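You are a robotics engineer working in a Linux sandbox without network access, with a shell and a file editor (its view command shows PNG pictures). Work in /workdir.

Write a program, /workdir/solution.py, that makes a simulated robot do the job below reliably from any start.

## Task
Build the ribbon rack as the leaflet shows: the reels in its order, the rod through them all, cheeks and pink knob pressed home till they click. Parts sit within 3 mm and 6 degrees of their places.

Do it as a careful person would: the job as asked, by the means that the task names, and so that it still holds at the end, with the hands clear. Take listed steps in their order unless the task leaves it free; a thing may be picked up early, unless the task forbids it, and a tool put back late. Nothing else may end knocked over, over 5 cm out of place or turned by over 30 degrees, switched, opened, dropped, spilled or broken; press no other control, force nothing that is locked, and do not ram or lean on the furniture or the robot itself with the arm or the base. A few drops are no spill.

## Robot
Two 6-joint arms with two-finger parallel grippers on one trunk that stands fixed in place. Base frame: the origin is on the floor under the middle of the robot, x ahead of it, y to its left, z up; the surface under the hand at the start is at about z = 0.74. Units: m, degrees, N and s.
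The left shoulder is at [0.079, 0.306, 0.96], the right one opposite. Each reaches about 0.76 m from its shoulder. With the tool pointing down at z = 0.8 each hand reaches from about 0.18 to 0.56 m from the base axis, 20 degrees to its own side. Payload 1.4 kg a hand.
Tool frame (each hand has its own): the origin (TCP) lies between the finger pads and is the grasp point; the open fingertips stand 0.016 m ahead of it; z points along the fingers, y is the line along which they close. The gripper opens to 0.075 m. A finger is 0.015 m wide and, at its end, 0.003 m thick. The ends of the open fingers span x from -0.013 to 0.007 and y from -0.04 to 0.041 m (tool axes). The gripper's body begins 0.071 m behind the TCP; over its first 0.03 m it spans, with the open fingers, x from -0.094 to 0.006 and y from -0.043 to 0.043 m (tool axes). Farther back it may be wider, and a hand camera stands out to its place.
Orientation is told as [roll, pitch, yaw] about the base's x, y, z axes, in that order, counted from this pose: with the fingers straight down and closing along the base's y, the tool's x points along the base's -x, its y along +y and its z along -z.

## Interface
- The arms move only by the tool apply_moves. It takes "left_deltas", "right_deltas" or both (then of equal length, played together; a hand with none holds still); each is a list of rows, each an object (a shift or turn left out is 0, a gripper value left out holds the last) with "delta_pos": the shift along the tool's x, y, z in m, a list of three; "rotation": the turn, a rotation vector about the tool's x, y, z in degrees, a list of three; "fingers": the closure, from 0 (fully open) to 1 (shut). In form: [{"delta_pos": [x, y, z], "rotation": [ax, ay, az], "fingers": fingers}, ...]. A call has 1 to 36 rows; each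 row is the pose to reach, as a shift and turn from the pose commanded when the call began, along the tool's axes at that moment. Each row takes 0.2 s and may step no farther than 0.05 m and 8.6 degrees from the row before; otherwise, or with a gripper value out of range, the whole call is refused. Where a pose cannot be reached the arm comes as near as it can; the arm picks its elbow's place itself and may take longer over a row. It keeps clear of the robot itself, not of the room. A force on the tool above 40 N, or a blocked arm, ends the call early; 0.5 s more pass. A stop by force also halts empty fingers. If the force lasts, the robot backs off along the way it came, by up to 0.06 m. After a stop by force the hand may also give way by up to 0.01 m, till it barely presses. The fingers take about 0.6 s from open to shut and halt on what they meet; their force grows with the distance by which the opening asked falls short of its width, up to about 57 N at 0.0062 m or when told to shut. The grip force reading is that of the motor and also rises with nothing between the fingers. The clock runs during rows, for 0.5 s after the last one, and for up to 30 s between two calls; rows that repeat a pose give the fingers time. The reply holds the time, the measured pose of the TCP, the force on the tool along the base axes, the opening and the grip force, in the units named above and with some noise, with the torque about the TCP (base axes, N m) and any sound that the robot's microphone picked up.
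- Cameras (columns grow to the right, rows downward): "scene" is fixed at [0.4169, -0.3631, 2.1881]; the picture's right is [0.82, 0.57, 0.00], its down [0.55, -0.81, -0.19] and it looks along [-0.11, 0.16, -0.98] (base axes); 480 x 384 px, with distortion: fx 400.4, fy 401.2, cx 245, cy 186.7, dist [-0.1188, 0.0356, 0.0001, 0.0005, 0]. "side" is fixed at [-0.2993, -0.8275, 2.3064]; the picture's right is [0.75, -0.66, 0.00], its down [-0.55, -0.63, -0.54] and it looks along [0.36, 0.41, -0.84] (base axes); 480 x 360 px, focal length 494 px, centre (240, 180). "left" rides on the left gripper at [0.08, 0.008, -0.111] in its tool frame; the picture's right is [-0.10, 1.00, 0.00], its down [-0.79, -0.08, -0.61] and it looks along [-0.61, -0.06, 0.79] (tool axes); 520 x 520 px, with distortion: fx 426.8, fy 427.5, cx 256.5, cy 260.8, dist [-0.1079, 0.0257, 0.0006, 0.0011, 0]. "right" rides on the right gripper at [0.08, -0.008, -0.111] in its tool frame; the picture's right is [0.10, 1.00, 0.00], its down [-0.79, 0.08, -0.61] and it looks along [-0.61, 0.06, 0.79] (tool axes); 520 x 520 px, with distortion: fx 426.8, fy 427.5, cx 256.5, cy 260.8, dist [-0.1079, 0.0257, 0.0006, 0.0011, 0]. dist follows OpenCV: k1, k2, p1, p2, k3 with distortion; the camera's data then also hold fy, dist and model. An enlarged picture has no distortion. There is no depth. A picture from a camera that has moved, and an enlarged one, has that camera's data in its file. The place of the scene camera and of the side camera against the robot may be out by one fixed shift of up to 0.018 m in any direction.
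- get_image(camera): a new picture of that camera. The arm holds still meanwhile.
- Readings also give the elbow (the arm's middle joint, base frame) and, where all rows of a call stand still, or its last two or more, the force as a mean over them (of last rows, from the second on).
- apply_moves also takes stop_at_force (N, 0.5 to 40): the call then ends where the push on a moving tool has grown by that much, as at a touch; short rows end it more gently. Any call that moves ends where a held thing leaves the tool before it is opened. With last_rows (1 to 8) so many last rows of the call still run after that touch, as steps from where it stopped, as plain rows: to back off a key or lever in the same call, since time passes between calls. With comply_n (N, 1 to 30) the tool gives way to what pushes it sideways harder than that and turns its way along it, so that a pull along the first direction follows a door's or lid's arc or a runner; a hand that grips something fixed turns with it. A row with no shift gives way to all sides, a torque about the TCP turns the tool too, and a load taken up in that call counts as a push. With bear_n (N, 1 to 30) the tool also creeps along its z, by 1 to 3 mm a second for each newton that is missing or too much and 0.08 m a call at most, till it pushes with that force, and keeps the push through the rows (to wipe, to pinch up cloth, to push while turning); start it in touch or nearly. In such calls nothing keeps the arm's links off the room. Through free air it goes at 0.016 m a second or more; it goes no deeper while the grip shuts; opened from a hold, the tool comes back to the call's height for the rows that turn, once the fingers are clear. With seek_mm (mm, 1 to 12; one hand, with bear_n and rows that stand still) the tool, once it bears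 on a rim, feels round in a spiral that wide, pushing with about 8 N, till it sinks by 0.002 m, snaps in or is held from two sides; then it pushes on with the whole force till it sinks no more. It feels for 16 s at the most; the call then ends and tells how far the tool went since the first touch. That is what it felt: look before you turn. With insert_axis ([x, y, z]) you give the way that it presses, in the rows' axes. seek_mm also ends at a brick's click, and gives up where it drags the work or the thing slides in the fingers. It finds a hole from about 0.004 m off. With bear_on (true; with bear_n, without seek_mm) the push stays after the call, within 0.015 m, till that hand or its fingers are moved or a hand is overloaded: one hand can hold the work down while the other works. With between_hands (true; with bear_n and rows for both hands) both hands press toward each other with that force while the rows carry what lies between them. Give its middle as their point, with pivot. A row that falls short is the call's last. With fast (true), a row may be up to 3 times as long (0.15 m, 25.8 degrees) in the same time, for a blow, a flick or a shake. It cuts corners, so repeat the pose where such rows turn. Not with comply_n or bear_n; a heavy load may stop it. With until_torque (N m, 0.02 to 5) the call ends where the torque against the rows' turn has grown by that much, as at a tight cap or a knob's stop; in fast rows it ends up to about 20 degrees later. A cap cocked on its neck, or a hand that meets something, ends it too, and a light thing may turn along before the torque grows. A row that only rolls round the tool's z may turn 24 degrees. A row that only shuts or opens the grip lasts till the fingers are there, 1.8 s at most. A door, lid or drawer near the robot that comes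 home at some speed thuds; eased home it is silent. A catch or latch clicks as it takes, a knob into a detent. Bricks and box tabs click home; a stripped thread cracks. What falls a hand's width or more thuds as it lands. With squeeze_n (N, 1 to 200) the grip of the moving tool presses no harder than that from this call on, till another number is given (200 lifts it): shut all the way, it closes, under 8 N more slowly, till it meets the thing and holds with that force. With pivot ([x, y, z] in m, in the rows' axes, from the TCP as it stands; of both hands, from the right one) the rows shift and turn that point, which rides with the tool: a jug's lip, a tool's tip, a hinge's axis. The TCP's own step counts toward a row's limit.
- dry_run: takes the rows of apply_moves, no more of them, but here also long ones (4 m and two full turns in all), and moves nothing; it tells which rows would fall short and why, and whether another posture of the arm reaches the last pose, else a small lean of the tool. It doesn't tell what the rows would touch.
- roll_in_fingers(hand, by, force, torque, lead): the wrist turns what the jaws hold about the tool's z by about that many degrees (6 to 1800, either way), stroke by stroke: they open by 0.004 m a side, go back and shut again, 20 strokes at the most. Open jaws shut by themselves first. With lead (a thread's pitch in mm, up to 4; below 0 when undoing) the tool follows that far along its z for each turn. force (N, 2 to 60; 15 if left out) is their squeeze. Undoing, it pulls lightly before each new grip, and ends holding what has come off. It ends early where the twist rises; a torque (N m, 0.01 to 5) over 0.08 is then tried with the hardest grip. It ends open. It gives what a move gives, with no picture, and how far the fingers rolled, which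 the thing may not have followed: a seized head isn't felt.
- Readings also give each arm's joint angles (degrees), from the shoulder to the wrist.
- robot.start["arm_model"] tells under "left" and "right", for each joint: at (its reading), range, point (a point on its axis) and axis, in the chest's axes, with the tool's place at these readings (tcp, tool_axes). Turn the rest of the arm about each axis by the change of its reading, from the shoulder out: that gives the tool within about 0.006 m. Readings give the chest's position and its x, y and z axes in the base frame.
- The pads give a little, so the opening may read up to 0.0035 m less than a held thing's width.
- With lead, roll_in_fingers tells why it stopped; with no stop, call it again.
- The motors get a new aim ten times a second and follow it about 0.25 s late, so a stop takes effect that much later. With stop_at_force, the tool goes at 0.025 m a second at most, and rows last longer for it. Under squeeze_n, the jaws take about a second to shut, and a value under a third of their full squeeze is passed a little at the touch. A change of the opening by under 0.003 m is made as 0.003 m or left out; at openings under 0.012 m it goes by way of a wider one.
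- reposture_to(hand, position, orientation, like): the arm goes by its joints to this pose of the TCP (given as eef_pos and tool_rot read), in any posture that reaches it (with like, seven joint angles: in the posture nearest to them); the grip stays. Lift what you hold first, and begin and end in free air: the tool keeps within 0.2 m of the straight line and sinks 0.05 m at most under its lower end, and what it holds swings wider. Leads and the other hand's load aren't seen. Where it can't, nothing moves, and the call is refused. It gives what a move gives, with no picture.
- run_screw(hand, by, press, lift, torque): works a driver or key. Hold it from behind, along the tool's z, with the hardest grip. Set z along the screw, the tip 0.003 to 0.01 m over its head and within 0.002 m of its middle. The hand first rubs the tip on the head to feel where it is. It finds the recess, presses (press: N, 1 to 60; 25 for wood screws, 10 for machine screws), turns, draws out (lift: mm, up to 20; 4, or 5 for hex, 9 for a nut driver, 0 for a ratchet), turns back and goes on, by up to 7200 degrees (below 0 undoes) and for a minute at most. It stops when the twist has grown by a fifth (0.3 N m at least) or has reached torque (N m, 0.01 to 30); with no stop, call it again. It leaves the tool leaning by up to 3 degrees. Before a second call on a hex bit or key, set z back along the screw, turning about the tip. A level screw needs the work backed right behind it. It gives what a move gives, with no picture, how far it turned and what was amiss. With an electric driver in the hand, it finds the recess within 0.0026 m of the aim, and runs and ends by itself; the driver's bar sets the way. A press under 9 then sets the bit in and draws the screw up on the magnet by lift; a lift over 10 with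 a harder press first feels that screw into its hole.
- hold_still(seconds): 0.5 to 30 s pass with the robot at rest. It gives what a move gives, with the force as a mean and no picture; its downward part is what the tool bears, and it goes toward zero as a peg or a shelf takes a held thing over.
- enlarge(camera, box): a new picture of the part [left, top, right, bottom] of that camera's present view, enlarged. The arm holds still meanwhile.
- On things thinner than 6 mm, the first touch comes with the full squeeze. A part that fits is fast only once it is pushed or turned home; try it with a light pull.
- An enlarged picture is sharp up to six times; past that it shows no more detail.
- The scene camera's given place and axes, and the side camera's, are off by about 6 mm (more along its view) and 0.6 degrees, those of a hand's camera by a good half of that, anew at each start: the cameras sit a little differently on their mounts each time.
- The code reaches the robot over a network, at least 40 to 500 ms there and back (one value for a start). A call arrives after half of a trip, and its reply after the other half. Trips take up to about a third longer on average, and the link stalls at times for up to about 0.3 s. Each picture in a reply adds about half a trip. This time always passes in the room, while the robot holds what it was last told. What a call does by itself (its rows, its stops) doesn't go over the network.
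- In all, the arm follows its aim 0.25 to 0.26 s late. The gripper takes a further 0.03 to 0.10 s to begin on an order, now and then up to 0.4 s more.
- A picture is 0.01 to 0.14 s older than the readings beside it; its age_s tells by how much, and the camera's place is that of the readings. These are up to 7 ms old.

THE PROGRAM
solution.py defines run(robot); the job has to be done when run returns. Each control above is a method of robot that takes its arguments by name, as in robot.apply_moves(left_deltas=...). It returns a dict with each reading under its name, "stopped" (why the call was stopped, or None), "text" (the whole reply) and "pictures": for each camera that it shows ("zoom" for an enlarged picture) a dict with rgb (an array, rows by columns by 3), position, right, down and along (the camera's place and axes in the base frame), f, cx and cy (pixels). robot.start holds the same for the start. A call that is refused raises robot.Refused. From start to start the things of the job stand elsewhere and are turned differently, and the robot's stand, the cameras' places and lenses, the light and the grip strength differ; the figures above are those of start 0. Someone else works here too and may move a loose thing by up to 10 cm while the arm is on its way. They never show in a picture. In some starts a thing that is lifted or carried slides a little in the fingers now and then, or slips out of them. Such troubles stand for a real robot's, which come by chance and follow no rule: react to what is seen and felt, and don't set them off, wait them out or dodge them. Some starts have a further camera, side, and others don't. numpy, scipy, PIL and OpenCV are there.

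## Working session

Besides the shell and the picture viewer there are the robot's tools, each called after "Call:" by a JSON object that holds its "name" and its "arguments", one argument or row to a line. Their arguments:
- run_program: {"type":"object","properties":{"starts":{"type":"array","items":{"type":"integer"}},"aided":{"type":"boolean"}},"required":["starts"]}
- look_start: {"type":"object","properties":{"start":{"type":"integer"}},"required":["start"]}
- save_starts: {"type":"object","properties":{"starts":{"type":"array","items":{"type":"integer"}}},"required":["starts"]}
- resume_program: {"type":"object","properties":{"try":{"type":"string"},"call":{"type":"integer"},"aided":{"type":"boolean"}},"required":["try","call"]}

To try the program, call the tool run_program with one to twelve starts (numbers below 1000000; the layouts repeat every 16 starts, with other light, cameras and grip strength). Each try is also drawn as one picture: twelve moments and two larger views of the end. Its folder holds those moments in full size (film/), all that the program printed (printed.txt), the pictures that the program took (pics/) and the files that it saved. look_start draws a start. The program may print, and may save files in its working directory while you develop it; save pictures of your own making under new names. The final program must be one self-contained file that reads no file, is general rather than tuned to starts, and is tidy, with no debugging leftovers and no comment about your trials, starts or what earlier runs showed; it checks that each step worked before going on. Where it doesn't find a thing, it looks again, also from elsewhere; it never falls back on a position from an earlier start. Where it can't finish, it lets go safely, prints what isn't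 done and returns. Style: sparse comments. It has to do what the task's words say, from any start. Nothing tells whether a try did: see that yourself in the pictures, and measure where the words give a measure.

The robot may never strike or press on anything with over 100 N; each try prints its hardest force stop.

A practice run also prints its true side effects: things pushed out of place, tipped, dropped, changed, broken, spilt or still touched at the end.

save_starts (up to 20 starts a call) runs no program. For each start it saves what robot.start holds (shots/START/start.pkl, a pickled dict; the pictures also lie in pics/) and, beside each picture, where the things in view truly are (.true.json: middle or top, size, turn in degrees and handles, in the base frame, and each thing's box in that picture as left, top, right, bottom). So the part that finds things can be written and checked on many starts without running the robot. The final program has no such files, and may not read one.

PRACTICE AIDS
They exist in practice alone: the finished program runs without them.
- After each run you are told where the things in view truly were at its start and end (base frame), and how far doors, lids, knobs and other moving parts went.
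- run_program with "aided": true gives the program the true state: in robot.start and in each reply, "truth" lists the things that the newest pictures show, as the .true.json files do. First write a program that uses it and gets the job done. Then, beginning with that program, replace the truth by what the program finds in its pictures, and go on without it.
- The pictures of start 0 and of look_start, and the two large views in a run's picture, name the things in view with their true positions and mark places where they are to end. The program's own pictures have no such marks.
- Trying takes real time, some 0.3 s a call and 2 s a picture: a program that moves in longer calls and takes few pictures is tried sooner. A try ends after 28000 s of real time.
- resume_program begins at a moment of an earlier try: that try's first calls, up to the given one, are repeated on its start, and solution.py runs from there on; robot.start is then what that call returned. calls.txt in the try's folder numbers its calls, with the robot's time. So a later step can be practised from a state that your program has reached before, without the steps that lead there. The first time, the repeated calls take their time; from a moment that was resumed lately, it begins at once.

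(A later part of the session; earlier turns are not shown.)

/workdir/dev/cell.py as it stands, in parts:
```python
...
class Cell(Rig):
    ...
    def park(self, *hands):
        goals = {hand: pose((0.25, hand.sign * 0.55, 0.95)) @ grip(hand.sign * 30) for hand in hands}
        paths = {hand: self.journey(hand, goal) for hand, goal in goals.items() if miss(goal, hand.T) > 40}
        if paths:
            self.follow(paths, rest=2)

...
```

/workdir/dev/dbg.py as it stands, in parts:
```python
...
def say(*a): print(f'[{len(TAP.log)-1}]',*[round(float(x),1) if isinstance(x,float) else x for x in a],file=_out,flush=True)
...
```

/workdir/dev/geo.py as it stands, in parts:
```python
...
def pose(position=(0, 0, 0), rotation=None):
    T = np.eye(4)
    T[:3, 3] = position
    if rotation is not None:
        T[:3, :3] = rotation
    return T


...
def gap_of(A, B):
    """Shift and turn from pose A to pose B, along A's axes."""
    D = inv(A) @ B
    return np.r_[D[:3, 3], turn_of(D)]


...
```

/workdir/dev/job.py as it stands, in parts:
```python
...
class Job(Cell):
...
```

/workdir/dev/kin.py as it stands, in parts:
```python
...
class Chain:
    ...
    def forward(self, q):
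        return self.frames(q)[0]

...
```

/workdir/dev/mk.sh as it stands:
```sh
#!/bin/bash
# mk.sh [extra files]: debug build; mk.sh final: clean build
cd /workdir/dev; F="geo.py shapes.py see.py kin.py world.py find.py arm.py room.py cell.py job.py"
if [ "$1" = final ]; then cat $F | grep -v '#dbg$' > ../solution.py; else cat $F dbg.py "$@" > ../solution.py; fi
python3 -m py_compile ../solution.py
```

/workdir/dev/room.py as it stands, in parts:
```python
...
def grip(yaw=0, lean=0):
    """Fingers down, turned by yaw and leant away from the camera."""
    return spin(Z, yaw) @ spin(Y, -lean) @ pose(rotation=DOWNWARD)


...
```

```bash
cd /workdir/dev; cat world.py find.py dbg.py off.py e10.py
```

```text
# ---------------------------------------------------------------- what is where

FOUND = 0.45


def doubt(mm, degrees):
    return np.r_[np.broadcast_to(mm, 3) * MM, np.broadcast_to(degrees, 3) * DEG]


def upright(mm, degrees):
    return doubt((mm, mm, 0), (0, 0, degrees))


def round_part(mm, degrees):
    return doubt(mm, (degrees, 0, degrees))


class Thing:
    """A pose on a parent. Its six errors are part of the world's one Kalman filter."""

    def __init__(self, world, name, solids=(), parent=None, local=None, errors=np.zeros(6)):
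        self.world, self.name, self.solids, self.parent = world, name, solids, parent
        self.local = pose() if local is None else local
        self.slot = slice(6 * len(world.things), 6 * len(world.things) + 6)
        self.support, self.slack = None, errors
        world.things.append(self)
        world.P = np.pad(world.P, (0, 6))
        self.loosen(errors)

    @property
    def T(self):
        return self.parent.T @ self.local if self.parent else self.local

    def on(self, other):
        return inv(other.T) @ self.T

    def children(self):
        return [t for t in self.world.things if t.parent is self and t.solids]

    def motion(self):
        M = self.parent.motion() if self.parent else np.zeros((6, len(self.world.P)))
        M[:, self.slot] += adjoint(self.T)
        return M

    def motion_on(self, other):
        return adjoint(inv(self.T)) @ (self.motion() - other.motion())

    def shift(self, step):
        self.local = self.local @ nudge(step)

    def pivot(self):
        """The frame on the parent in which errors are told."""
        return self.local

    def loosen(self, errors):
        root = adjoint(inv(self.local) @ self.pivot()) * errors
        self.world.P[self.slot, self.slot] += root @ root.T

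    def put(self, parent, local, errors):
        self.parent, self.local, self.slack = parent, local, errors
        self.world.P[self.slot], self.world.P[:, self.slot] = 0, 0
        self.loosen(errors)


class World:
    def __init__(self):
        self.things, self.P = [], np.zeros((0, 0))
        self.random = np.random.default_rng(0)
        self.table = Thing(self, 'table', [Solid(box(both(1500), both(1500), (-30, 0)), 'table', tracked=False)],
                           local=pose(Z * TABLE_Z), errors=doubt((0, 0, 4), 0))

    def shift(self, step):
        for thing in self.things:
            thing.shift(step[thing.slot])

    def state(self):
        return self.P.copy(), [dict(vars(thing)) for thing in self.things]

    def restore(self, state):
        self.P = state[0].copy()
        for thing, values in zip(self.things, state[1]):
            vars(thing).update(values)

    def bodies(self, camera, without):
        return [(t.solids, t.on(camera)) for t in self.things if t is not without and t.solids]

    def update(self, H, g):
        damp = np.linalg.inv(np.eye(len(H)) + self.P @ H)
        self.shift(damp @ self.P @ g)
        self.P = damp @ self.P
        self.P = (self.P + self.P.T) / 2

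    def edges(self, view, thing, spacing=5):
        return Edges(view, thing.solids, thing.on(view.camera), self.bodies(view.camera, thing), view.camera.T[2, :3], spacing)

    def search(self, view, edges):
        """Tries many states that the filter still allows and returns the step to the one that fits best."""
        values, vectors = np.linalg.eigh(self.P)
        root = vectors * np.sqrt(np.maximum(values, 0))
        points, normals, moves, marks = [], [], [], []
        for thing, e in edges.items():
            T = thing.on(view.camera)
            G = adjoint(T) @ thing.motion_on(view.camera) @ root
            points.append(apply(T, e.points))
            normals.append(e.place(T)[1])
            moves.append(G[:3] + np.cross(G[3:].T, points[-1][:, None]).transpose(0, 2, 1))
            marks.append(np.c_[e.change, e.vague, e.weight, e.share])
        some = self.random.permutation(sum(map(len, points)))[:260]
        points, normals, moves, marks = (np.concatenate(a)[some] for a in (points, normals, moves, marks))
        across = np.einsum('ni,nik->nk', offset_slopes(view, points, normals), moves)
        _, spread, ways = np.linalg.svd(across / np.sqrt(len(points)), full_matrices=False)
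        count = min(8, (spread > 0.8).sum())
        if spread[0] < 1.5:
            return np.zeros(len(root))
        spread, ways = spread[:count], ways[:count]
        moves = (moves @ ways.T).astype(np.float32)
        best, width = np.zeros((1, count)), 1.5 * spread[0]
        while width > 1:
            scatter = np.minimum(1.5, width / spread)
            tries = self.random.normal(size=(int(np.clip(400 * np.sqrt(width), 500, 2500)), count)) * scatter
            tries = np.vstack([best, tries + best[self.random.integers(len(best), size=len(tries))]])
            pixels = view.project(points[:, None].astype(np.float32) + (moves @ tries.T.astype(np.float32)).transpose(0, 2, 1))
            side = np.clip(width / 3, 1.5, 7) * normals[:, None]
            score = likeness(view.colours(pixels - side), view.colours(pixels + side), marks[:, :3], marks[:, 3] > 0, marks[:, 5])
            score = np.where(view.inside(pixels), score, 0.2)
            score = np.average(score, 0, marks[:, 4] * (1 - 0.6 * marks[:, 3])) - 0.002 * (tries ** 2).sum(1)
            best, width = tries[np.argsort(-score)[:12]], width / 2.5
        return root @ ways.T @ best[0]

    def measure(self, view, edges, reach):
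        H, g = np.zeros_like(self.P), np.zeros(len(self.P))
        floor = np.diag(doubt(0.12, 0.1) ** 2)
        for thing, e in edges.items():
            T = thing.on(view.camera)
            _, normal, offset, worth = e.match(T, reach)
            J = e.slopes(T, normal)
            w = worth * e.weight / (1 + (offset / (0.3 * reach)) ** 2) / (0.4 * reach) ** 2
            A = J.T @ (J * w[:, None])
            soft, G = np.linalg.inv(np.eye(6) + A @ floor), thing.motion_on(view.camera)
            H += G.T @ soft @ A @ G
            g += G.T @ soft @ J.T @ (w * offset)
        return H, g

    def track(self, view, group):
        """Fits a group of things to a picture. Each gets the share of its edges found, or None if it is out of view."""
        def visible(spacing):
            found = {t: self.edges(view, t, spacing) for t in group}
            return {t: e for t, e in found.items() if len(e.points) * spacing > 30}

        for thing in group:
            thing.support = None
        edges = visible(7)
        if not edges:
            return
        total = self.search(view, edges)
        self.shift(total)
        for reaches in ((7, 5, 4), (3, 2, 2)):
            edges = visible(4)
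            for reach in reaches:
                H, g = self.measure(view, edges, reach)
                step = np.linalg.solve(np.eye(len(H)) + self.P @ H, self.P @ (g + H @ total)) - total
                self.shift(step)
                total = total + step
        for thing, e in edges.items():
            _, _, offset, worth = e.match(thing.on(view.camera), 2)
            clear = e.weight * np.where(e.vague, 0.1, 1) * view.inside(e.place(thing.on(view.camera))[0], 4)
            if clear.sum() > 8:
                thing.support = np.average((np.abs(offset) < 1.5) & (worth > 0.25), weights=clear)
        H, g = self.measure(view, {t: e for t, e in edges.items() if (t.support or 0) > FOUND}, 2)
        self.shift(-total)
        self.update(H, g + H @ total)


# ---------------------------------------------------------------- finding things anywhere on the table

CELL = 3 * MM
AREA = np.array([[0.05, 0.95], [-0.85, 0.85]])


def hues(tones):
    return np.ascontiguousarray(dimmed(tones, 0.6), np.float32)


def plan_view(view, height):
    """The picture as seen from straight above, rows along x and columns along y."""
    x, y = np.meshgrid(np.arange(*AREA[0], CELL), np.arange(*AREA[1], CELL), indexing='ij')
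    seen = apply(inv(view.camera.T), np.stack([x, y, np.full_like(x, height)], -1))
    pixels = view.project(seen)
    return np.log(view.colours(pixels) + 8), view.inside(pixels) & (seen[..., 2] > 0.03)


def portrait(things, half):
    """The first of some things and the rest on it, drawn from above on the table."""
    steps = np.arange(-half, half + 1) * CELL
    x, y = np.meshgrid(steps, steps, indexing='ij')
    rays = np.stack([x.ravel(), y.ravel(), np.full(x.size, -5.0)], -1)
    bodies = [(t.solids, pose(-5 * Z) @ t.on(things[0])) for t in things]
    depth, _, material = cast(bodies, rays / np.linalg.norm(rays, axis=1, keepdims=True))
    material[np.isinf(depth)] = MATERIALS.index('table')
    return TONES[material].reshape(x.shape + (3,)).astype(np.float32), np.isfinite(depth).reshape(x.shape)


def likely_place(view, thing, yaws):
    """The place where a thing that lies flat on the table fits a picture best, and how well."""
    top, known = plan_view(view, thing.world.table.T[2, 3] + 0.018)
    half = int(max(np.linalg.norm(s.points[:, :2], axis=1).max() for s in thing.solids) / CELL) + 5
    drawn, mask = portrait([thing] + thing.children(), half)
    drawn, mask = cv2.GaussianBlur(drawn, (0, 0), 1.2), cv2.dilate(mask.astype(np.uint8), np.ones((11, 11), np.uint8))
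    top = cv2.copyMakeBorder(np.where(known[..., None], top, np.median(top[known], 0)), *[half] * 4, cv2.BORDER_REPLICATE)
    top, drawn, scores = hues(top), hues(drawn), []
    for yaw in yaws:
        M = cv2.getRotationMatrix2D((half, half), yaw, 1)
        turned, inside = (cv2.warpAffine(a, M, mask.shape) for a in (drawn, mask))
        inside = inside.astype(np.float32)
        turned = (turned - turned[inside > 0].mean(0)) * inside[..., None]
        sums = cv2.filter2D(np.dstack([top, (top ** 2).sum(2)]), -1, inside)[half:-half, half:-half]
        energy = sums[..., 3] - (sums[..., :3] ** 2).sum(2) / inside.sum()
        own = (turned ** 2).sum()
        scores.append(cv2.matchTemplate(top, turned, cv2.TM_CCORR) / np.sqrt(own * np.maximum(energy, 0.3 * own)))
    k, i, j = np.unravel_index(np.argmax(scores), np.shape(scores))
    return flat(AREA[0, 0] + i * CELL, AREA[1, 0] + j * CELL, yaws[k] * DEG), scores[k][i, j]


def skin(solids, random):
    """Points spread over the outside of a body, with their normals and materials."""
    corners = np.concatenate([solid.points for solid in solids])
    found = []
    for eye in Rotation.random(60, random_state=random).apply(X):
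        rays = random.uniform(corners.min(0), corners.max(0), (12, 3)) - eye
        rays /= np.linalg.norm(rays, axis=1, keepdims=True)
        depth, normals, material = cast([(solids, pose(-eye))], rays)
        hit = np.isfinite(depth)
        found.append((eye + rays[hit] * depth[hit, None], normals[hit], material[hit]))
    return [np.concatenate(column)[:: max(1, sum(len(f[0]) for f in found) // 250)] for column in zip(*found)]


def carried(poses, points):
    """Points taken along by each of many poses."""
    poses = poses.astype(np.float32)
    return points.astype(np.float32) @ poses[:, :3, :3].transpose(0, 2, 1) + poses[:, None, :3, 3]


class Clues:
    """For each pixel and material: how much more it looks like that than like what is known to be there."""

    def __init__(self, view, part, relief):
        self.view, self.part, self.T = view, part, view.camera.T
        pixels = np.stack(np.meshgrid(np.arange(0, view.width, 2), np.arange(0, view.height, 2)), -1)
        rays = view.rays(pixels)
        depth, _, material = cast(part.world.bodies(view.camera, part), rays.reshape(-1, 3))
        self.depth, material = np.minimum(depth, 5).reshape(rays.shape[:2]), material.reshape(rays.shape[:2])
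        self.ground = apply(self.T, rays * self.depth[..., None])
        seen, palette = hues(np.log(view.smooth[::2, ::2] + 8)), hues(TONES)
        within = relief.within[relief.index(self.ground)]
        palette += np.median((seen - palette[material])[within], 0) if within.any() else 0
        present = (material[..., None] == np.arange(len(palette))).astype(np.uint8)
        for k in np.flatnonzero(present[within].sum(0) > 300):
            palette[k] = np.median(seen[within & (material == k)], 0)
        apart = np.linalg.norm(seen[:, :, None] - palette, axis=-1)
        usual = np.where(cv2.dilate(present, np.ones((3, 3), np.uint8)), apart, 0.4).min(-1)
        if not view.camera.parent:
            first = view.camera.overview
            change = seen - hues(np.log(first.colours(first.project(rays)) + 8))
            change = cv2.erode(np.linalg.norm(change - np.median(change, (0, 1)), axis=-1), np.ones((3, 3), np.uint8))
            usual = np.where(within, usual, np.minimum(usual, change))
        self.worth = np.tanh((usual[..., None] - apart) / 0.12)

    def spots(self, count):
        """Places on the known surfaces, the more of them where the picture looks like the part."""
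        odds = cv2.GaussianBlur(self.worth[..., MATERIALS.index(self.part.solids[0].material)], (0, 0), 1.5).ravel()
        odds = np.maximum(odds, 0).astype(float) ** 3 + 1e-9
        return self.ground.reshape(-1, 3)[self.part.world.random.choice(len(odds), count, p=odds / odds.sum())]

    def score(self, poses):
        points, normals, materials = self.part.skin
        poses = inv(self.T) @ poses
        seen = carried(poses, points)
        reach, pixels = np.linalg.norm(seen, axis=-1), self.view.project(seen)
        facing = np.maximum(-((normals @ poses[:, :3, :3].transpose(0, 2, 1)) * seen).sum(-1) / reach, 0)
        inside = self.view.inside(pixels, 1)
        u, v = np.moveaxis(np.rint(pixels * inside[..., None] / 2).astype(int), -1, 0)
        return 4 * np.mean(facing * inside * (reach < self.depth[v, u] + 5 * MM) * self.worth[v, u, materials], 1)


def resting_pose(part, clues, relief, spots):
    """The pose near some spots in which a part, lying on what is there, best explains the clues; and how well."""
    random, middle = part.world.random, part.middle
    outside, size = np.vstack([part.skin[0], part.points[::3]]), np.linalg.norm(part.skin[0] - middle, axis=1).max()

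    def stirred(poses, turns, shifts):
        poses[:, :3, :3] = Rotation.from_rotvec(turns).as_matrix() @ poses[:, :3, :3]
        poses[:, :3, 3] += shifts
        return poses

    poses = np.array(part.kind.rests + [pose()])[random.integers(len(part.kind.rests) + 1, size=len(spots))]
    turns = random.uniform(-np.pi, np.pi, (len(spots), 1)) * Z + random.normal(size=spots.shape) * (random.random((len(spots), 1)) < 0.3)
    poses = stirred(poses, turns, spots - poses[:, :3, 3])
    for width in (9, 6, 4, 3, 2, 1.5, 1, 0):
        points = carried(poses, outside - middle)
        poses[:, 2, 3] += (relief.top[relief.index(points)] - points[..., 2]).max(1)
        scores = np.mean([clue.score(poses @ pose(-middle)) for clue in clues], 0)
        order = np.argsort(3 * poses[:, 2, 3] - scores)[:int(12 * width) + 1]
        if not width:
            return poses[order[0]] @ pose(-middle), scores[order[0]]
        turns, shifts = random.normal(size=(2, 1200, 3)) * width * MM
        turns[::2, :2] = 0
        poses = np.concatenate([poses[order], stirred(poses[random.choice(order, 1200)], turns / size, shifts)])
import pickle, time, traceback
np.set_printoptions(precision=1,suppress=True,linewidth=200)
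import os
_out=open(os.environ.get('OUT','out.txt'),'w')
def say(*a): print(f'[{len(TAP.log)-1}]',*[round(float(x),1) if isinstance(x,float) else x for x in a],file=_out,flush=True)
class Tap:
    def __init__(s,robot): s.r=robot;s.start=robot.start;s.log=[('start',{},robot.start)];s.Refused=robot.Refused;globals()['TAP']=s
    def __getattr__(s,name):
        def f(**k):
            r=getattr(s.r,name)(**k);s.log.append((name,k,r))
            ex=[l for l in r['text'].split('\n') if not l.startswith(('left_','right_','chest','time_s','taken')) and 'allow' not in l and 'times' not in l]
            if ex: say('  !',ex)
            return r
        return f
    def save(s): pickle.dump(s.log,open('log.pkl','wb'));pickle.dump(STATES,open('states.pkl','wb'))
def mmdeg(d): return d*np.r_[[1000]*3,[1/DEG]*3]
def sig(a,b): G=a.motion_on(b);return mmdeg(np.sqrt(np.abs(np.diag(G@a.world.P@G.T))))
def _overlay(view,sets,s=1.5,gamma=0.7):
    im=cv2.resize((255*(view.rgb/255.)**gamma).astype(np.uint8),None,fx=s,fy=s,interpolation=cv2.INTER_CUBIC)
    for e,T in sets:
        if not len(e.points): continue
        px,n,off,w=e.match(T,2)
        for p,o,ww,vg in zip(px,off,w,e.vague):
            cv2.circle(im,tuple(int(v) for v in ((p+.5)*s-.5)*16),12,(0,255,0) if ww>.25 and abs(o)<1.5 else ((255,200,0) if vg else (255,0,0)),-1,cv2.LINE_AA,4)
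    return im
STATES={}
KEEP=('local','offset','q','gap','aim','sag','way','fitted','mount','rubbing','lost','reading','slack','shut','well_held')
def snap(w): return dict(P=w.P.copy(),things=[dict({k:np.copy(getattr(t,k)) for k in KEEP if hasattr(t,k)},parent=w.things.index(t.parent) if t.parent else None,held=w.things.index(t.held) if getattr(t,'held',None) else None) for t in w.things])
def unsnap(w,s):
    w.P=s['P'].copy()
    for t,d in zip(w.things,s['things']):
        for k in KEEP:
            if k in d: setattr(t,k,d[k].copy() if d[k].ndim else d[k].item())
        t.parent=None if d['parent'] is None else w.things[d['parent']]
        if isinstance(t,Hand): t.held=None if d['held'] is None else w.things[d['held']];t.solids=hand_solids(round(t.gap*2)/2,t.sign)
_picture=Rig.picture
def _dpicture(self,camera,*a,**k):
    v=_picture(self,camera,*a,**k);STATES[len(TAP.log)-1]=dict(snap(self.world),camera=camera.name,outline=getattr(self,'outline',None));return v
Rig.picture=_dpicture
_track=World.track
def _dtrack(self,view,group,*a,**k):
    before=[t.on(view.camera) for t in group];t0=time.process_time()
    r=_track(self,view,group,*a,**k);n=len(TAP.log)-1
    say(f'      ~{view.camera.name}:',' '.join(f'{t.name}={t.support:.2f}' for t in group if t.support is not None),'moved',mmdeg(gap_of(before[0],group[0].on(view.camera))),f'{time.process_time()-t0:.1f}s')
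    view.sets=getattr(view,'sets',[])+[(self.edges(view,t),t.on(view.camera)) for t in group]
    if not os.environ.get('NOOV'): cv2.imwrite(f'ov_{n:03d}.jpg',_overlay(view,view.sets)[...,::-1])
    return r
World.track=_dtrack

def tool_words(T): return f'yaw {np.degrees(np.arctan2(-T[0,1],T[1,1])):.0f} lean {-np.degrees(np.arcsin(T[2,0])):.0f} slope {np.degrees(np.arcsin(T[2,1])):.0f}'
def TRIAL(): return False
_run=run
def run(robot):
    robot=Tap(robot)
    try: _run(robot)
    except Exception: say(traceback.format_exc(-4))
    finally: robot.save()
def show_clues(clues,place):
    if os.environ.get('NOOV'): return
    c=clues[-1];im=c.view.rgb.copy();w=cv2.resize(c.worth[...,MATERIALS.index(c.part.solids[0].material)],im.shape[1::-1])
    w=np.dstack([(127+127*w).astype(np.uint8)]*3)
    for p in c.view.project(apply(inv(c.T)@place,c.part.points)): 
        for i in (im,w): cv2.circle(i,(int(p[0]),int(p[1])),0,(255,0,255),-1)
    cv2.imwrite(f'clue_{len(TAP.log)-1:03d}.jpg',np.hstack([im,w])[...,::-1])
# offline planner check on the true layouts
import os,sys,pickle,json,time
os.environ['OUT']='/dev/null'
exec(open('/workdir/solution.py').read())
_out=sys.stdout
def layout(s):
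    t=json.load(open(f'/workdir/shots/{s}/pics/000_scene.true.json'))['things']+json.load(open(f'/workdir/shots/{s}/pics/000_side.true.json'))['things']
    T={x['name']:x for x in t}
    def F(n): return flat(*T[n]['centre'][:2],(T[n]['yaw']+90)*DEG)
    rod=T['rack rod'];fr=flat(*rod['centre'][:2],rod['yaw']*DEG)@pose((.091,-.0035,0))
    return F('ribbon rack base'),F('ribbon rack frame parts board') if 'ribbon rack frame parts board' in T else fr,F('ribbon rack reel parts board')
class Fake:
    Refused=Exception
    def __init__(s,n): s.start=pickle.load(open(f'/workdir/shots/{n}/start.pkl','rb'))
def make(s):
    j=Job(Tap(Fake(s)))
    for t,T in zip(j.stands,layout(s)):
        t.local=T;j.outline=np.vstack([j.outline,apply(t.T,t.solids[0].points)[:,:2]])
    return j
_logs={}
def state(run,n):
    """Job in its state at picture n of a run, and that picture."""
    if run not in _logs: _logs[run]=[pickle.load(open(f'/workdir/runs/{run}/{f}.pkl','rb')) for f in ('log','states')]
    L,S=_logs[run];f=Fake.__new__(Fake);f.start=L[0][2];j=Job(Tap(f));unsnap(j.world,S[n]);j.outline=S[n]['outline']
    cam=[t for t in j.world.things if t.name==S[n]['camera'] and not isinstance(t,Hand)][0]
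    return j,View(list(L[n][2]['pictures'].values())[0],cam)
def pictures(run): return sorted(pickle.load(open(f'/workdir/runs/{run}/states.pkl','rb')))
if __name__=='__main__':
  for s in map(int,sys.argv[1:]):
    j=make(s);print('== start',s,flush=True);t0=time.time()
    def draw(goal): j.base.local=inv(j.table.T)@goal
    j.draw_base=draw;j.place_base(j.cheeks,j.parts[2:]);t1=time.time()
    for p in j.parts:
        if p is j.reels[0]: j.place_base(j.parts[2:])
        try: hand,hold,w,direct=j.route(p)
        except Setback as e: print(e)
        p.parent,p.local,p.fitted=j.base,p.seat,True
    print(round(t1-t0,1),round(time.time()-t1,1),flush=True)
def _trial(self,cheek,n):
    out = np.sign(cheek.seat[1, 3])
    load = self.bring(cheek, at(0,out*5,52))
    hand, watcher = load.hand, self.other(load.hand)
    rise = hand.rise() @ self.base.T[:3, :3]
    side, dip = -np.sign(rise[0]), max(0, -2.5 * out * rise[1])
    say('rise',rise,side,dip)
    def corner(x, y, z, pitch=12, roll=6):
        return at(side * x, out * y, 12 + z) @ tilted((13 * side, out * 4.9, -43), -out * roll, side * pitch)
    self.move(hand, load.tool(corner(-8, 5, 40)), 8)
    yaws = yaw_of(self.base.T) / DEG - watcher.sign * np.array([75, 60, 45])
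    self.track(self.behold(watcher, cheek.T[:3, 3] - 0.05 * Z, yaws, (40, 30, 50), 430, alone=False), self.base)
    for attempt in range(n):
        self.move(hand, load.tool(corner(-8, 5, 14)), 6)
        self.look(hand, self.base)
        if attempt==0:
            view = self.zoom(watcher.camera, cheek.T[:3, 3] - 0.025 * Z, 70)
            self.track(view, self.base)
            self.refit(view, cheek, IN_HAND, 0.85)
        h=load.error(corner(-8, 5, 14));b=self.base.T
        def lead(stages):
            self.lead(load,[(o,np.array(f)*[side,out,1]) for o,f in stages],1.5)
            c=apply(inv(cheek.seat)@cheek.on(self.base)@inv(load.turn),np.array([13*side,out*4.9,-43])*MM)/MM
            return (c-[13*side,out*4.9,-31])*[side,out,1]
        f1=lead([(corner(-8, 5, 4), (0, 0, 0)), (corner(-8, 5, -2.5), (0, 0, 0)),(corner(-8, -3, -3.5-dip), (0, -2.5, 0))])
        f2=lead([(corner(-5, 0, -6), (1, 0, -0.5)),(corner(2, 2, -8, 12, 4), (3.5, 0.7, -1))])
        f3=lead([(corner(1, 1, -9, 6, 2), (2, 0.5, -4)), (corner(0, 0, -12, 0, 0), (0, 0, -3.5))])
        if cheek.fitted:
            say('T snap',h[:3],f1,f2,f3);return self.leave(hand)
        self.relax(hand)
        self.touched(hand)
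        e=load.error()
        say('T','IN ' if e[2]<7 else 'out',h[:3],f1,f2,f3,e,'base',mmdeg(gap_of(b,self.base.T))[[0,1,5]])
        if e[2]>7: cv2.imwrite(f'miss_{len(TAP.log):03d}.jpg',self.zoom(watcher.camera, cheek.T[:3, 3] - 0.035 * Z, 40).rgb[...,::-1])
        self.move(hand, raised(hand.T, 40 - load.error()[2]), 5, rest=0)
def _run(robot):
    j=Job(robot)
    for k in range(2):
        try: j.survey();j.place_base(j.cheeks,j.parts[2:]);break
        except Setback as e: say(e)
    for c in j.cheeks:
        _trial(j,c,6)
        if not c.fitted: break
```

```bash
cd /workdir/dev; ./mk.sh; (OMP_NUM_THREADS=1 python3 off.py 0 1 2 3 4 5 6 7 > /tmp/o1.txt 2>&1 &) ; OMP_NUM_THREADS=1 python3 off.py 8 9 10 11 12 13 14 15 > /tmp/o2.txt 2>&1; sleep 5; cat /tmp/o1.txt /tmp/o2.txt | sed 's/ \+/ /g' | grep -v reel
```

```text
== start 0
[0] station 242 4.3 21.1 -> 4.3 21.1 16.8 [ 454. -146.] 0 [ 454. -146.] 0
[0] route right cheek 7.4 7.4 right yaw 78 lean 35 slope 0 48.0 True
[0] route left cheek 0.7 0.7 left yaw -12 lean 30 slope 0 9.8 True
[0] station 242 21.1 0.0 -> 17.1 0.0 0.0 [ 454. -146.] 0 [ 454. -146.] 12
[0] route rod 4.7 4.7 left yaw -102 lean 25 slope -10 24 True
[0] route knob inf 13.8 left yaw -12 lean 15 slope 0 24 False
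12.3 14.9
== start 1
[0] station 198 0.0 inf -> 0.0 inf 25.0 [439. 73.] -20 [439. 73.] -20
[0] route right cheek 0.0 0.0 left yaw -10 lean 15 slope 0 9.8 True
[0] route left cheek 0.0 0.0 left yaw -10 lean 15 slope 0 9.8 True
[0] station 198 inf 0.0 -> 25.2 0.0 0.0 [439. 73.] -20 [364. 23.] 18
[0] route rod inf 13.6 left yaw 80 lean -0 slope 0 24 False
[0] route knob inf 13.4 left yaw -10 lean 15 slope 0 24 False
5.9 14.2
== start 2
[0] station 164 3.7 63.1 -> 1.8 33.3 33.3 [564. 40.] -4 [439. 15.] 6
[0] route right cheek 1.6 1.6 left yaw 6 lean 40 slope 0 9.8 True
[0] route left cheek 0.2 0.2 left yaw 6 lean 25 slope 0 9.8 True
[0] station 90 33.3 0.0 -> 33.3 0.0 0.0 [439. 15.] 6 [439. 15.] 6
[0] route rod 4.7 4.7 left yaw -84 lean 25 slope -10 24 True
[0] route knob inf 39.8 left yaw 6 lean 10 slope 0 24 False
5.2 7.8
== start 3
[0] station 191 1.0 inf -> 1.0 inf 18.3 [509. 20.] -22 [509. 20.] -22
[0] route right cheek 0.7 0.7 left yaw 7 lean 30 slope 0 9.8 True
[0] route left cheek 0.2 0.2 left yaw 7 lean 25 slope 0 9.8 True
[0] station 191 inf 0.0 -> 18.7 0.0 0.0 [509. 20.] -22 [434. -5.] 18
[0] route rod 4.0 4.0 left yaw -83 lean 25 slope -10 24 True
[0] route knob inf 13.6 left yaw 7 lean 15 slope 0 24 False
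11.5 13.3
== start 4
[0] station 276 0.3 17.6 -> 0.3 17.6 15.7 [385. 3.] -4 [385. 3.] -4
[0] route right cheek 0.3 0.3 left yaw 17 lean 25 slope 0 9.8 True
[0] route left cheek 0.0 0.0 left yaw 17 lean 15 slope 0 9.8 True
[0] station 276 17.6 0.0 -> 17.6 0.0 0.0 [385. 3.] -4 [385. 3.] -4
[0] route rod 6.0 6.0 left yaw -73 lean 25 slope -10 24 True
[0] route knob inf 13.2 left yaw 17 lean 15 slope 0 24 False
8.7 14.4
== start 5
[0] station 200 5.4 15.0 -> 0.8 12.9 12.8 [470. -57.] -1 [370. -32.] -5
[0] route right cheek 0.8 0.8 left yaw 11 lean 30 slope 0 9.8 True
[0] route left cheek 0.0 0.0 left yaw 11 lean 15 slope 0 9.8 True
[0] station 137 12.9 0.0 -> 12.9 0.0 0.0 [370. -32.] -5 [370. -32.] -5
[0] route rod 1.5 1.5 left yaw -79 lean 25 slope 0 24 True
[0] route knob inf 12.9 left yaw 11 lean 15 slope 0 24 False
8.0 10.0
== start 6
[0] station 187 4.3 29.9 -> 0.3 24.6 24.5 [473. 3.] 11 [348. 3.] 6
[0] route right cheek 0.3 0.3 left yaw -4 lean 25 slope 0 9.8 True
[0] route left cheek 0.0 0.0 left yaw -4 lean 15 slope 0 9.8 True
[0] station 125 24.6 0.0 -> 24.6 0.0 0.0 [348. 3.] 6 [348. 3.] 6
[0] route rod inf 14.5 left yaw 86 lean -0 slope 0 24 False
[0] route knob inf 13.6 left yaw -4 lean 15 slope 0 24 False
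5.8 13.8
== start 7
[0] station 168 13.9 20.8 -> 1.9 inf 17.0 [ 518. -138.] 6 [ 418. -113.] -30
[0] route right cheek 1.6 1.6 left yaw 5 lean 40 slope 0 9.8 True
[0] route left cheek 0.3 0.3 left yaw 5 lean 25 slope 0 9.8 True
[0] station 143 inf 0.0 -> 17.3 0.0 0.0 [ 418. -113.] -30 [ 443. -113.] 18
[0] route rod 1.2 1.2 left yaw -85 lean 25 slope 0 24 True
[0] route knob inf 14.2 left yaw 5 lean 15 slope 0 24 False
5.7 13.6
== start 8
[0] station 107 6.5 17.1 -> 1.3 14.4 14.3 [484. -51.] -2 [384. -26.] 0
[0] route right cheek 1.3 1.3 left yaw 6 lean 35 slope 0 9.8 True
[0] route left cheek 0.1 0.1 left yaw 6 lean 20 slope 0 9.8 True
[0] station 42 14.4 0.0 -> 14.4 0.0 0.0 [384. -26.] 0 [384. -26.] 0
[0] route rod 1.2 1.2 left yaw -84 lean 25 slope 0 24 True
[0] route knob inf 12.9 left yaw 6 lean 10 slope 0 24 False
6.0 10.3
== start 9
[0] station 137 5.3 19.9 -> 1.2 inf 13.7 [ 421. -127.] -12 [ 396. -102.] -30
[0] route right cheek 1.1 1.1 left yaw -2 lean 35 slope 0 9.8 True
[0] route left cheek 0.1 0.1 left yaw -2 lean 20 slope 0 9.8 True
[0] station 125 inf 0.0 -> 13.8 0.0 0.0 [ 396. -102.] -30 [ 446. -102.] 18
[0] route rod 1.2 1.2 left yaw -92 lean 25 slope 0 24 True
[0] route knob inf 13.7 left yaw -2 lean 15 slope 0 24 False
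7.6 17.1
== start 10
[0] station 174 3.5 39.0 -> 3.5 39.0 25.5 [514. -39.] -14 [514. -39.] -14
[0] route right cheek 3.0 3.0 left yaw -4 lean 45 slope 0 9.8 True
[0] route left cheek 0.5 0.5 left yaw -4 lean 30 slope 0 9.8 True
[0] station 174 39.0 0.0 -> 25.8 0.0 0.0 [514. -39.] -14 [439. -64.] 18
[0] route rod inf 13.5 left yaw -94 lean 0 slope 0 24 False
[0] route knob inf 14.2 left yaw -4 lean 15 slope 0 24 False
10.6 17.4
== start 11
[0] station 147 2.9 24.9 -> 0.3 14.1 14.0 [514. 24.] 2 [364. -1.] 0
[0] route right cheek 0.3 0.3 left yaw 18 lean 25 slope 0 9.8 True
[0] route left cheek 0.0 0.0 left yaw 18 lean 15 slope 0 9.8 True
[0] station 43 14.1 0.0 -> 14.1 0.0 0.0 [364. -1.] 0 [364. -1.] 0
[0] route rod 1.5 1.5 left yaw -72 lean 25 slope 0 24 True
[0] route knob inf 13.4 left yaw 18 lean 10 slope 0 24 False
7.5 11.5
== start 12
[0] station 128 0.4 30.2 -> 0.4 30.2 24.7 [420. 16.] -6 [420. 16.] -6
[0] route right cheek 0.4 0.4 left yaw -5 lean 25 slope 0 9.8 True
[0] route left cheek 0.0 0.0 left yaw -5 lean 15 slope 0 9.8 True
[0] station 128 30.2 0.0 -> 24.7 0.0 0.0 [420. 16.] -6 [370. -9.] 18
[0] route rod inf 14.5 left yaw -95 lean 10 slope 0 10 False
[0] route knob inf 13.6 left yaw -5 lean 15 slope 0 24 False
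8.6 22.2
== start 13
[0] station 213 0.2 30.9 -> 0.2 30.9 24.8 [418. 56.] 3 [418. 56.] 3
[0] route right cheek 0.2 0.2 left yaw 13 lean 25 slope 0 9.8 True
[0] route left cheek 0.0 0.0 left yaw 13 lean 15 slope 0 9.8 True
[0] station 213 30.9 0.0 -> 24.8 0.0 0.0 [418. 56.] 3 [343. 6.] 6
[0] route rod inf 14.0 left yaw 103 lean -0 slope 0 24 False
[0] route knob inf 13.7 left yaw 13 lean 10 slope 0 24 False
8.6 22.9
== start 14
[0] station 206 2.2 23.5 -> 2.2 23.5 15.5 [470. 22.] 6 [470. 22.] 6
[0] route right cheek 2.2 2.2 left yaw 8 lean 45 slope 0 9.8 True
[0] route left cheek 0.0 0.0 left yaw 8 lean 15 slope 0 9.8 True
[0] station 206 23.5 0.0 -> 15.5 0.0 0.0 [470. 22.] 6 [395. -28.] 18
[0] route rod 4.1 4.1 left yaw -82 lean 25 slope -10 24 True
[0] route knob inf 13.4 left yaw 8 lean 15 slope 0 24 False
8.3 13.8
== start 15
[0] station 153 3.1 34.1 -> 3.1 34.1 25.0 [490. -62.] -18 [490. -62.] -18
[0] route right cheek 2.6 2.6 left yaw -11 lean 45 slope 0 9.8 True
[0] route left cheek 0.5 0.5 left yaw -11 lean 30 slope 0 9.8 True
[0] station 153 34.1 0.0 -> 25.2 0.0 0.0 [490. -62.] -18 [440. -62.] 18
[0] route rod inf 13.6 left yaw -101 lean 15 slope 0 10 False
[0] route knob inf 14.2 left yaw -11 lean 15 slope 0 24 False
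6.7 15.6
```

View /workdir/start0/pics/000_scene.png

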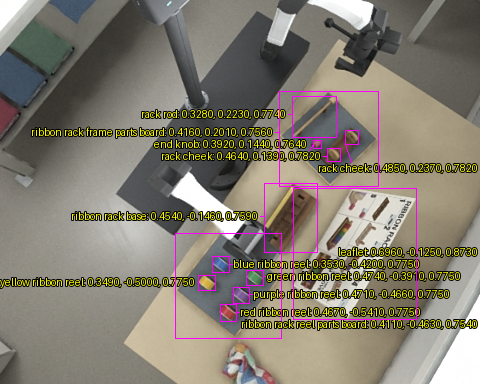

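```bash
cd /workdir/dev; cat > e11.py <<'EOF'
def _run(robot):
    j=Job(robot);h=j.left
    j.park(j.right)
    origin=h.chain.forward(h.aim)
    first=True
    for yaw in (0,-30,30):
      for lean in (20,40,55):
        for y in (0.05,-0.05,-0.12,-0.2):
            xs=np.arange(0.42,0.2,-0.01)
            goals=[pose((0.42,0.2,0.9))@grip(yaw,lean)]+[pose((x,y,0.81))@grip(yaw,lean) for x in xs]
            rows=[{'delta_pos':g[:3].tolist(),'rotation':np.degrees(g[3:]).tolist()} for g in (gap_of(origin,G) for G in goals)]
            try:
                r=robot.r.dry_run(left_deltas=rows)
                say(yaw,lean,y,r['text'][:600])
            except robot.Refused as e: say(yaw,lean,y,'refused',e)
EOF
./mk.sh e11.py
```

```text
(no output)
```

Call:
{"name": "run_program", "arguments": {
  "starts": [5]
}}

```text
start 5: the program ran to its end; ended at 9 s after 37 calls; force stops 0; side effects: none; picture: runs/024_start5/film.png
truly, at the start (base frame, m): ribbon rack base middle [0.47, -0.057, 0.759], turned -91.0 degrees; red ribbon reel middle [0.451, -0.435, 0.775], turned -8.0 degrees; yellow ribbon reel middle [0.337, -0.383, 0.775], turned -8.0 degrees; green ribbon reel middle [0.472, -0.286, 0.775], turned -7.0 degrees; blue ribbon reel middle [0.348, -0.304, 0.775], turned -8.0 degrees; purple ribbon reel middle [0.462, -0.36, 0.775], turned -8.0 degrees; rack rod middle [0.342, 0.27, 0.774], turned 11.0 degrees; rack cheek middle [0.482, 0.344, 0.782], turned -79.0 degrees; rack cheek middle [0.501, 0.246, 0.782], turned -79.0 degrees; end knob middle [0.432, 0.223, 0.764], turned 11.0 degrees; ribbon rack reel parts board middle [0.402, -0.352, 0.754], turned -98.0 degrees; ribbon rack frame parts board middle [0.432, 0.284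, 0.756], turned -79.0 degrees; leaflet middle [0.748, -0.047, 0.873], turned -85.0 degrees
truly, at the end (base frame, m): ribbon rack base middle [0.47, -0.057, 0.759], turned -91.0 degrees; red ribbon reel middle [0.451, -0.435, 0.775], turned -8.0 degrees; yellow ribbon reel middle [0.337, -0.383, 0.775], turned -8.0 degrees; green ribbon reel middle [0.472, -0.286, 0.775], turned -7.0 degrees; blue ribbon reel middle [0.348, -0.304, 0.775], turned -8.0 degrees; purple ribbon reel middle [0.462, -0.36, 0.775], turned -8.0 degrees; rack rod middle [0.342, 0.27, 0.774], turned 11.0 degrees; rack cheek middle [0.482, 0.344, 0.782], turned -79.0 degrees; rack cheek middle [0.501, 0.246, 0.782], turned -79.0 degrees; end knob middle [0.432, 0.223, 0.764], turned 11.0 degrees; ribbon rack reel parts board middle [0.402, -0.352, 0.754], turned -98.0 degrees; ribbon rack frame parts board middle [0.432, 0.284, 0.756], turned -79.0 degrees; doll quilt middle [0.641, -0.582, 0.759], its own corners [[0.617, -0.625, 0.741], [0.552, -0.571, 0.741], [0.772, -0.583, 0.741], [0.724, -0.697, 0.741]], 26% lying open
```

```bash
cd /workdir; cut -c1-420 runs/024_start5/out.txt | head -60
```

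```text
[1] 0 20 0.1 every row is in reach
[1] 0 20 -0.1 every row is in reach
[1] 0 20 -0.1 every row is in reach
[1] 0 20 -0.2 left hand would fall short: row 2, 3, 4, 5, 6, 7, 8, 9, 10, 11, 12, 13, 14, 15, 16 (row 2: the arm can't take that pose from this posture; short by 0.086 m and 0.0 degrees; another posture of the arm reaches the last pose)
[1] 0 40 0.1 left hand would fall short: row 13, 14, 15, 16, 17, 18, 19, 20, 21, 22, 23 (row 13: the arm would meet the robot's body; short by 0.011 m and 0.0 degrees; no clear posture reaches the last pose from here; it does with the tool turned by [0.0, 15.0, 0.0] degrees about the base axes)
[1] 0 40 -0.1 left hand would fall short: row 13, 14, 15, 16, 17, 18, 19, 20, 21, 22, 23 (row 13: the arm would meet the robot's body; short by 0.012 m and 0.0 degrees; no clear posture reaches the last pose from here; it does with the tool turned by [0.0, 15.0, 0.0] degrees about the base axes)
[1] 0 40 -0.1 left hand would fall short: row 13, 14, 15, 16, 17, 18, 19, 20, 21, 22, 23 (row 13: the arm would meet the robot's body; short by 0.012 m and 0.0 degrees; no clear posture reaches the last pose from here; it does with the tool turned by [0.0, 15.0, 0.0] degrees about the base axes)
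[1] 0 40 -0.2 left hand would fall short: row 2, 3, 4, 13, 14, 15, 16, 17, 18, 19, 20, 21, 22, 23 (row 2: the arm is stretched; short by 0.019 m and 0.0 degrees; no clear posture reaches the last pose from here; it does with the tool turned by [-16.0, 21.0, -14.0] degrees about the base axes)
[1] 0 55 0.1 left hand would fall short: row 12, 13, 14, 15, 16, 17, 18, 19, 20, 21, 22, 23 (row 12: the arm would meet the robot's body; short by 0.004 m and 0.0 degrees; no clear posture reaches the last pose from here; it does with the tool turned by [0.0, 30.0, 0.0] degrees about the base axes)
[1] 0 55 -0.1 left hand would fall short: row 12, 13, 14, 15, 16, 17, 18, 19, 20, 21, 22, 23 (row 12: the arm would meet the robot's body; short by 0.005 m and 0.0 degrees; no clear posture reaches the last pose from here; it does with the tool turned by [0.0, 30.0, 0.0] degrees about the base axes)
[1] 0 55 -0.1 left hand would fall short: row 12, 13, 14, 15, 16, 17, 18, 19, 20, 21, 22, 23 (row 12: the arm would meet the robot's body; short by 0.005 m and 0.0 degrees; no clear posture reaches the last pose from here; it does with the tool turned by [0.0, 30.0, 0.0] degrees about the base axes)
[1] 0 55 -0.2 left hand would fall short: row 12, 13, 14, 15, 16, 17, 18, 19, 20, 21, 22, 23 (row 12: the arm would meet the robot's body; short by 0.004 m and 0.0 degrees; no clear posture reaches the last pose from here)
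[1] -30 20 0.1 left hand would fall short: row 23 (row 23: the arm would meet the robot's body; short by 0.006 m and 0.0 degrees; no clear posture reaches the last pose from here; it does with the tool turned by [-12.0, 7.0, -5.0] degrees about the base axes)
[1] -30 20 -0.1 left hand would fall short: row 23 (row 23: the arm would meet the robot's body; short by 0.006 m and 0.0 degrees; no clear posture reaches the last pose from here; it does with the tool turned by [-12.0, 7.0, -5.0] degrees about the base axes)
[1] -30 20 -0.1 left hand would fall short: row 23 (row 23: the arm would meet the robot's body; short by 0.006 m and 0.0 degrees; no clear posture reaches the last pose from here; it does with the tool turned by [-12.0, 7.0, -5.0] degrees about the base axes)
[1] -30 20 -0.2 left hand would fall short: row 2, 3, 4, 5, 6, 7, 8, 9, 10, 11, 23 (row 2: the arm can't take that pose from this posture; short by 0.069 m and 0.0 degrees; no clear posture reaches the last pose from here; it does with the tool turned by [-12.0, 7.0, -5.0] degrees about the base axes)
[1] -30 40 0.1 left hand would fall short: row 15, 16, 17, 18, 19, 20, 21, 22, 23 (row 15: the arm would meet the robot's body; short by 0.011 m and 0.0 degrees; no clear posture reaches the last pose from here; it does with the tool turned by [-3.0, 26.0, -14.0] degrees about the base axes)
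[1] -30 40 -0.1 left hand would fall short: row 15, 16, 17, 18, 19, 20, 21, 22, 23 (row 15: the arm would meet the robot's body; short by 0.01 m and 0.0 degrees; no clear posture reaches the last pose from here; it does with the tool turned by [-3.0, 26.0, -14.0] degrees about the base axes)
[1] -30 40 -0.1 left hand would fall short: row 15, 16, 17, 18, 19, 20, 21, 22, 23 (row 15: the arm would meet the robot's body; short by 0.01 m and 0.0 degrees; no clear posture reaches the last pose from here; it does with the tool turned by [-3.0, 26.0, -14.0] degrees about the base axes)
[1] -30 40 -0.2 left hand would fall short: row 15, 16, 17, 18, 19, 20, 21, 22, 23 (row 15: the arm would meet the robot's body; short by 0.011 m and 0.0 degrees; no clear posture reaches the last pose from here; it does with the tool turned by [-3.0, 26.0, -14.0] degrees about the base axes)
[1] -30 55 0.1 left hand would fall short: row 14, 15, 16, 17, 18, 19, 20, 21, 22, 23 (row 14: the arm would meet the robot's body; short by 0.005 m and 0.0 degrees; no clear posture reaches the last pose from here)
[1] -30 55 -0.1 left hand would fall short: row 14, 15, 16, 17, 18, 19, 20, 21, 22, 23 (row 14: the arm would meet the robot's body; short by 0.005 m and 0.0 degrees; no clear posture reaches the last pose from here)
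[1] -30 55 -0.1 left hand would fall short: row 14, 15, 16, 17, 18, 19, 20, 21, 22, 23 (row 14: the arm would meet the robot's body; short by 0.006 m and 0.0 degrees; no clear posture reaches the last pose from here)
[1] -30 55 -0.2 left hand would fall short: row 14, 15, 16, 17, 18, 19, 20, 21, 22, 23 (row 14: the arm would meet the robot's body; short by 0.005 m and 0.0 degrees; no clear posture reaches the last pose from here)
[1] 30 20 0.1 left hand would fall short: row 23 (row 23: the arm would meet the robot's body; short by 0.005 m and 0.0 degrees; no clear posture reaches the last pose from here; it does with the tool turned by [-8.0, 13.0, 0.0] degrees about the base axes)
[1] 30 20 -0.1 left hand would fall short: row 23 (row 23: the arm would meet the robot's body; short by 0.005 m and 0.0 degrees; no clear posture reaches the last pose from here; it does with the tool turned by [-8.0, 13.0, 0.0] degrees about the base axes)
[1] 30 20 -0.1 left hand would fall short: row 2, 3, 4, 23 (row 2: the arm can't take that pose from this posture; short by 0.024 m and 0.0 degrees; no clear posture reaches the last pose from here; it does with the tool turned by [-14.0, 4.0, -4.0] degrees about the base axes)
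[1] 30 20 -0.2 left hand would fall short: row 2, 3, 4, 5, 6, 7, 8, 9, 10, 11, 12, 13, 14, 15, 16, 17, 18, 19, 20, 21, 22, 23 (row 2: joint 4 at its end (1 is at the shoulder); short by 0.113 m and 0.0 degrees; no clear posture reaches the last pose from here; it does with the tool turned by [-14.0, 4.0, -4.0] degrees about the base axes)
[1] 30 40 0.1 left hand would fall short: row 14, 15, 16, 17, 18, 19, 20, 21, 22, 23 (row 14: the arm would meet the robot's body; short by 0.009 m and 0.0 degrees; no clear posture reaches the last pose from here; it does with the tool turned by [-15.0, 26.0, 0.0] degrees about the base axes)
[1] 30 40 -0.1 left hand would fall short: row 14, 15, 16, 17, 18, 19, 20, 21, 22, 23 (row 14: the arm would meet the robot's body; short by 0.01 m and 0.0 degrees; no clear posture reaches the last pose from here; it does with the tool turned by [-15.0, 26.0, 0.0] degrees about the base axes)
[1] 30 40 -0.1 left hand would fall short: row 2, 3, 14, 15, 16, 17, 18, 19, 20, 21, 22, 23 (row 2: the arm can't take that pose from this posture; short by 0.015 m and 0.0 degrees; no clear posture reaches the last pose from here; it does with the tool turned by [-15.0, 26.0, 0.0] degrees about the base axes)
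[1] 30 40 -0.2 left hand would fall short: row 2, 3, 4, 5, 6, 7, 8, 9, 10, 11, 12, 13, 14, 15, 16, 17, 18, 19, 20, 21, 22, 23 (row 2: joint 4 at its end (1 is at the shoulder); short by 0.1 m and 0.0 degrees; no clear posture reaches the last pose from here; it does with the tool turned by [-15.0, 26.0, 0.0] degrees about the base axes)
[1] 30 55 0.1 left hand would fall short: row 14, 15, 16, 17, 18, 19, 20, 21, 22, 23 (row 14: the arm would meet the robot's body; short by 0.012 m and 0.0 degrees; no clear posture reaches the last pose from here)
[1] 30 55 -0.1 left hand would fall short: row 14, 15, 16, 17, 18, 19, 20, 21, 22, 23 (row 14: the arm would meet the robot's body; short by 0.011 m and 0.0 degrees; no clear posture reaches the last pose from here)
[1] 30 55 -0.1 left hand would fall short: row 2, 3, 4, 14, 15, 16, 17, 18, 19, 20, 21, 22, 23 (row 2: the arm can't take that pose from this posture; short by 0.011 m and 0.0 degrees; no clear posture reaches the last pose from here)
[1] 30 55 -0.2 left hand would fall short: row 2, 3, 4, 5, 6, 7, 8, 9, 10, 11, 12, 13, 14, 15, 16, 17, 18, 19, 20, 21, 22, 23 (row 2: the arm can't take that pose from this posture; short by 0.096 m and 0.0 degrees; no clear posture reaches the last pose from here)
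```

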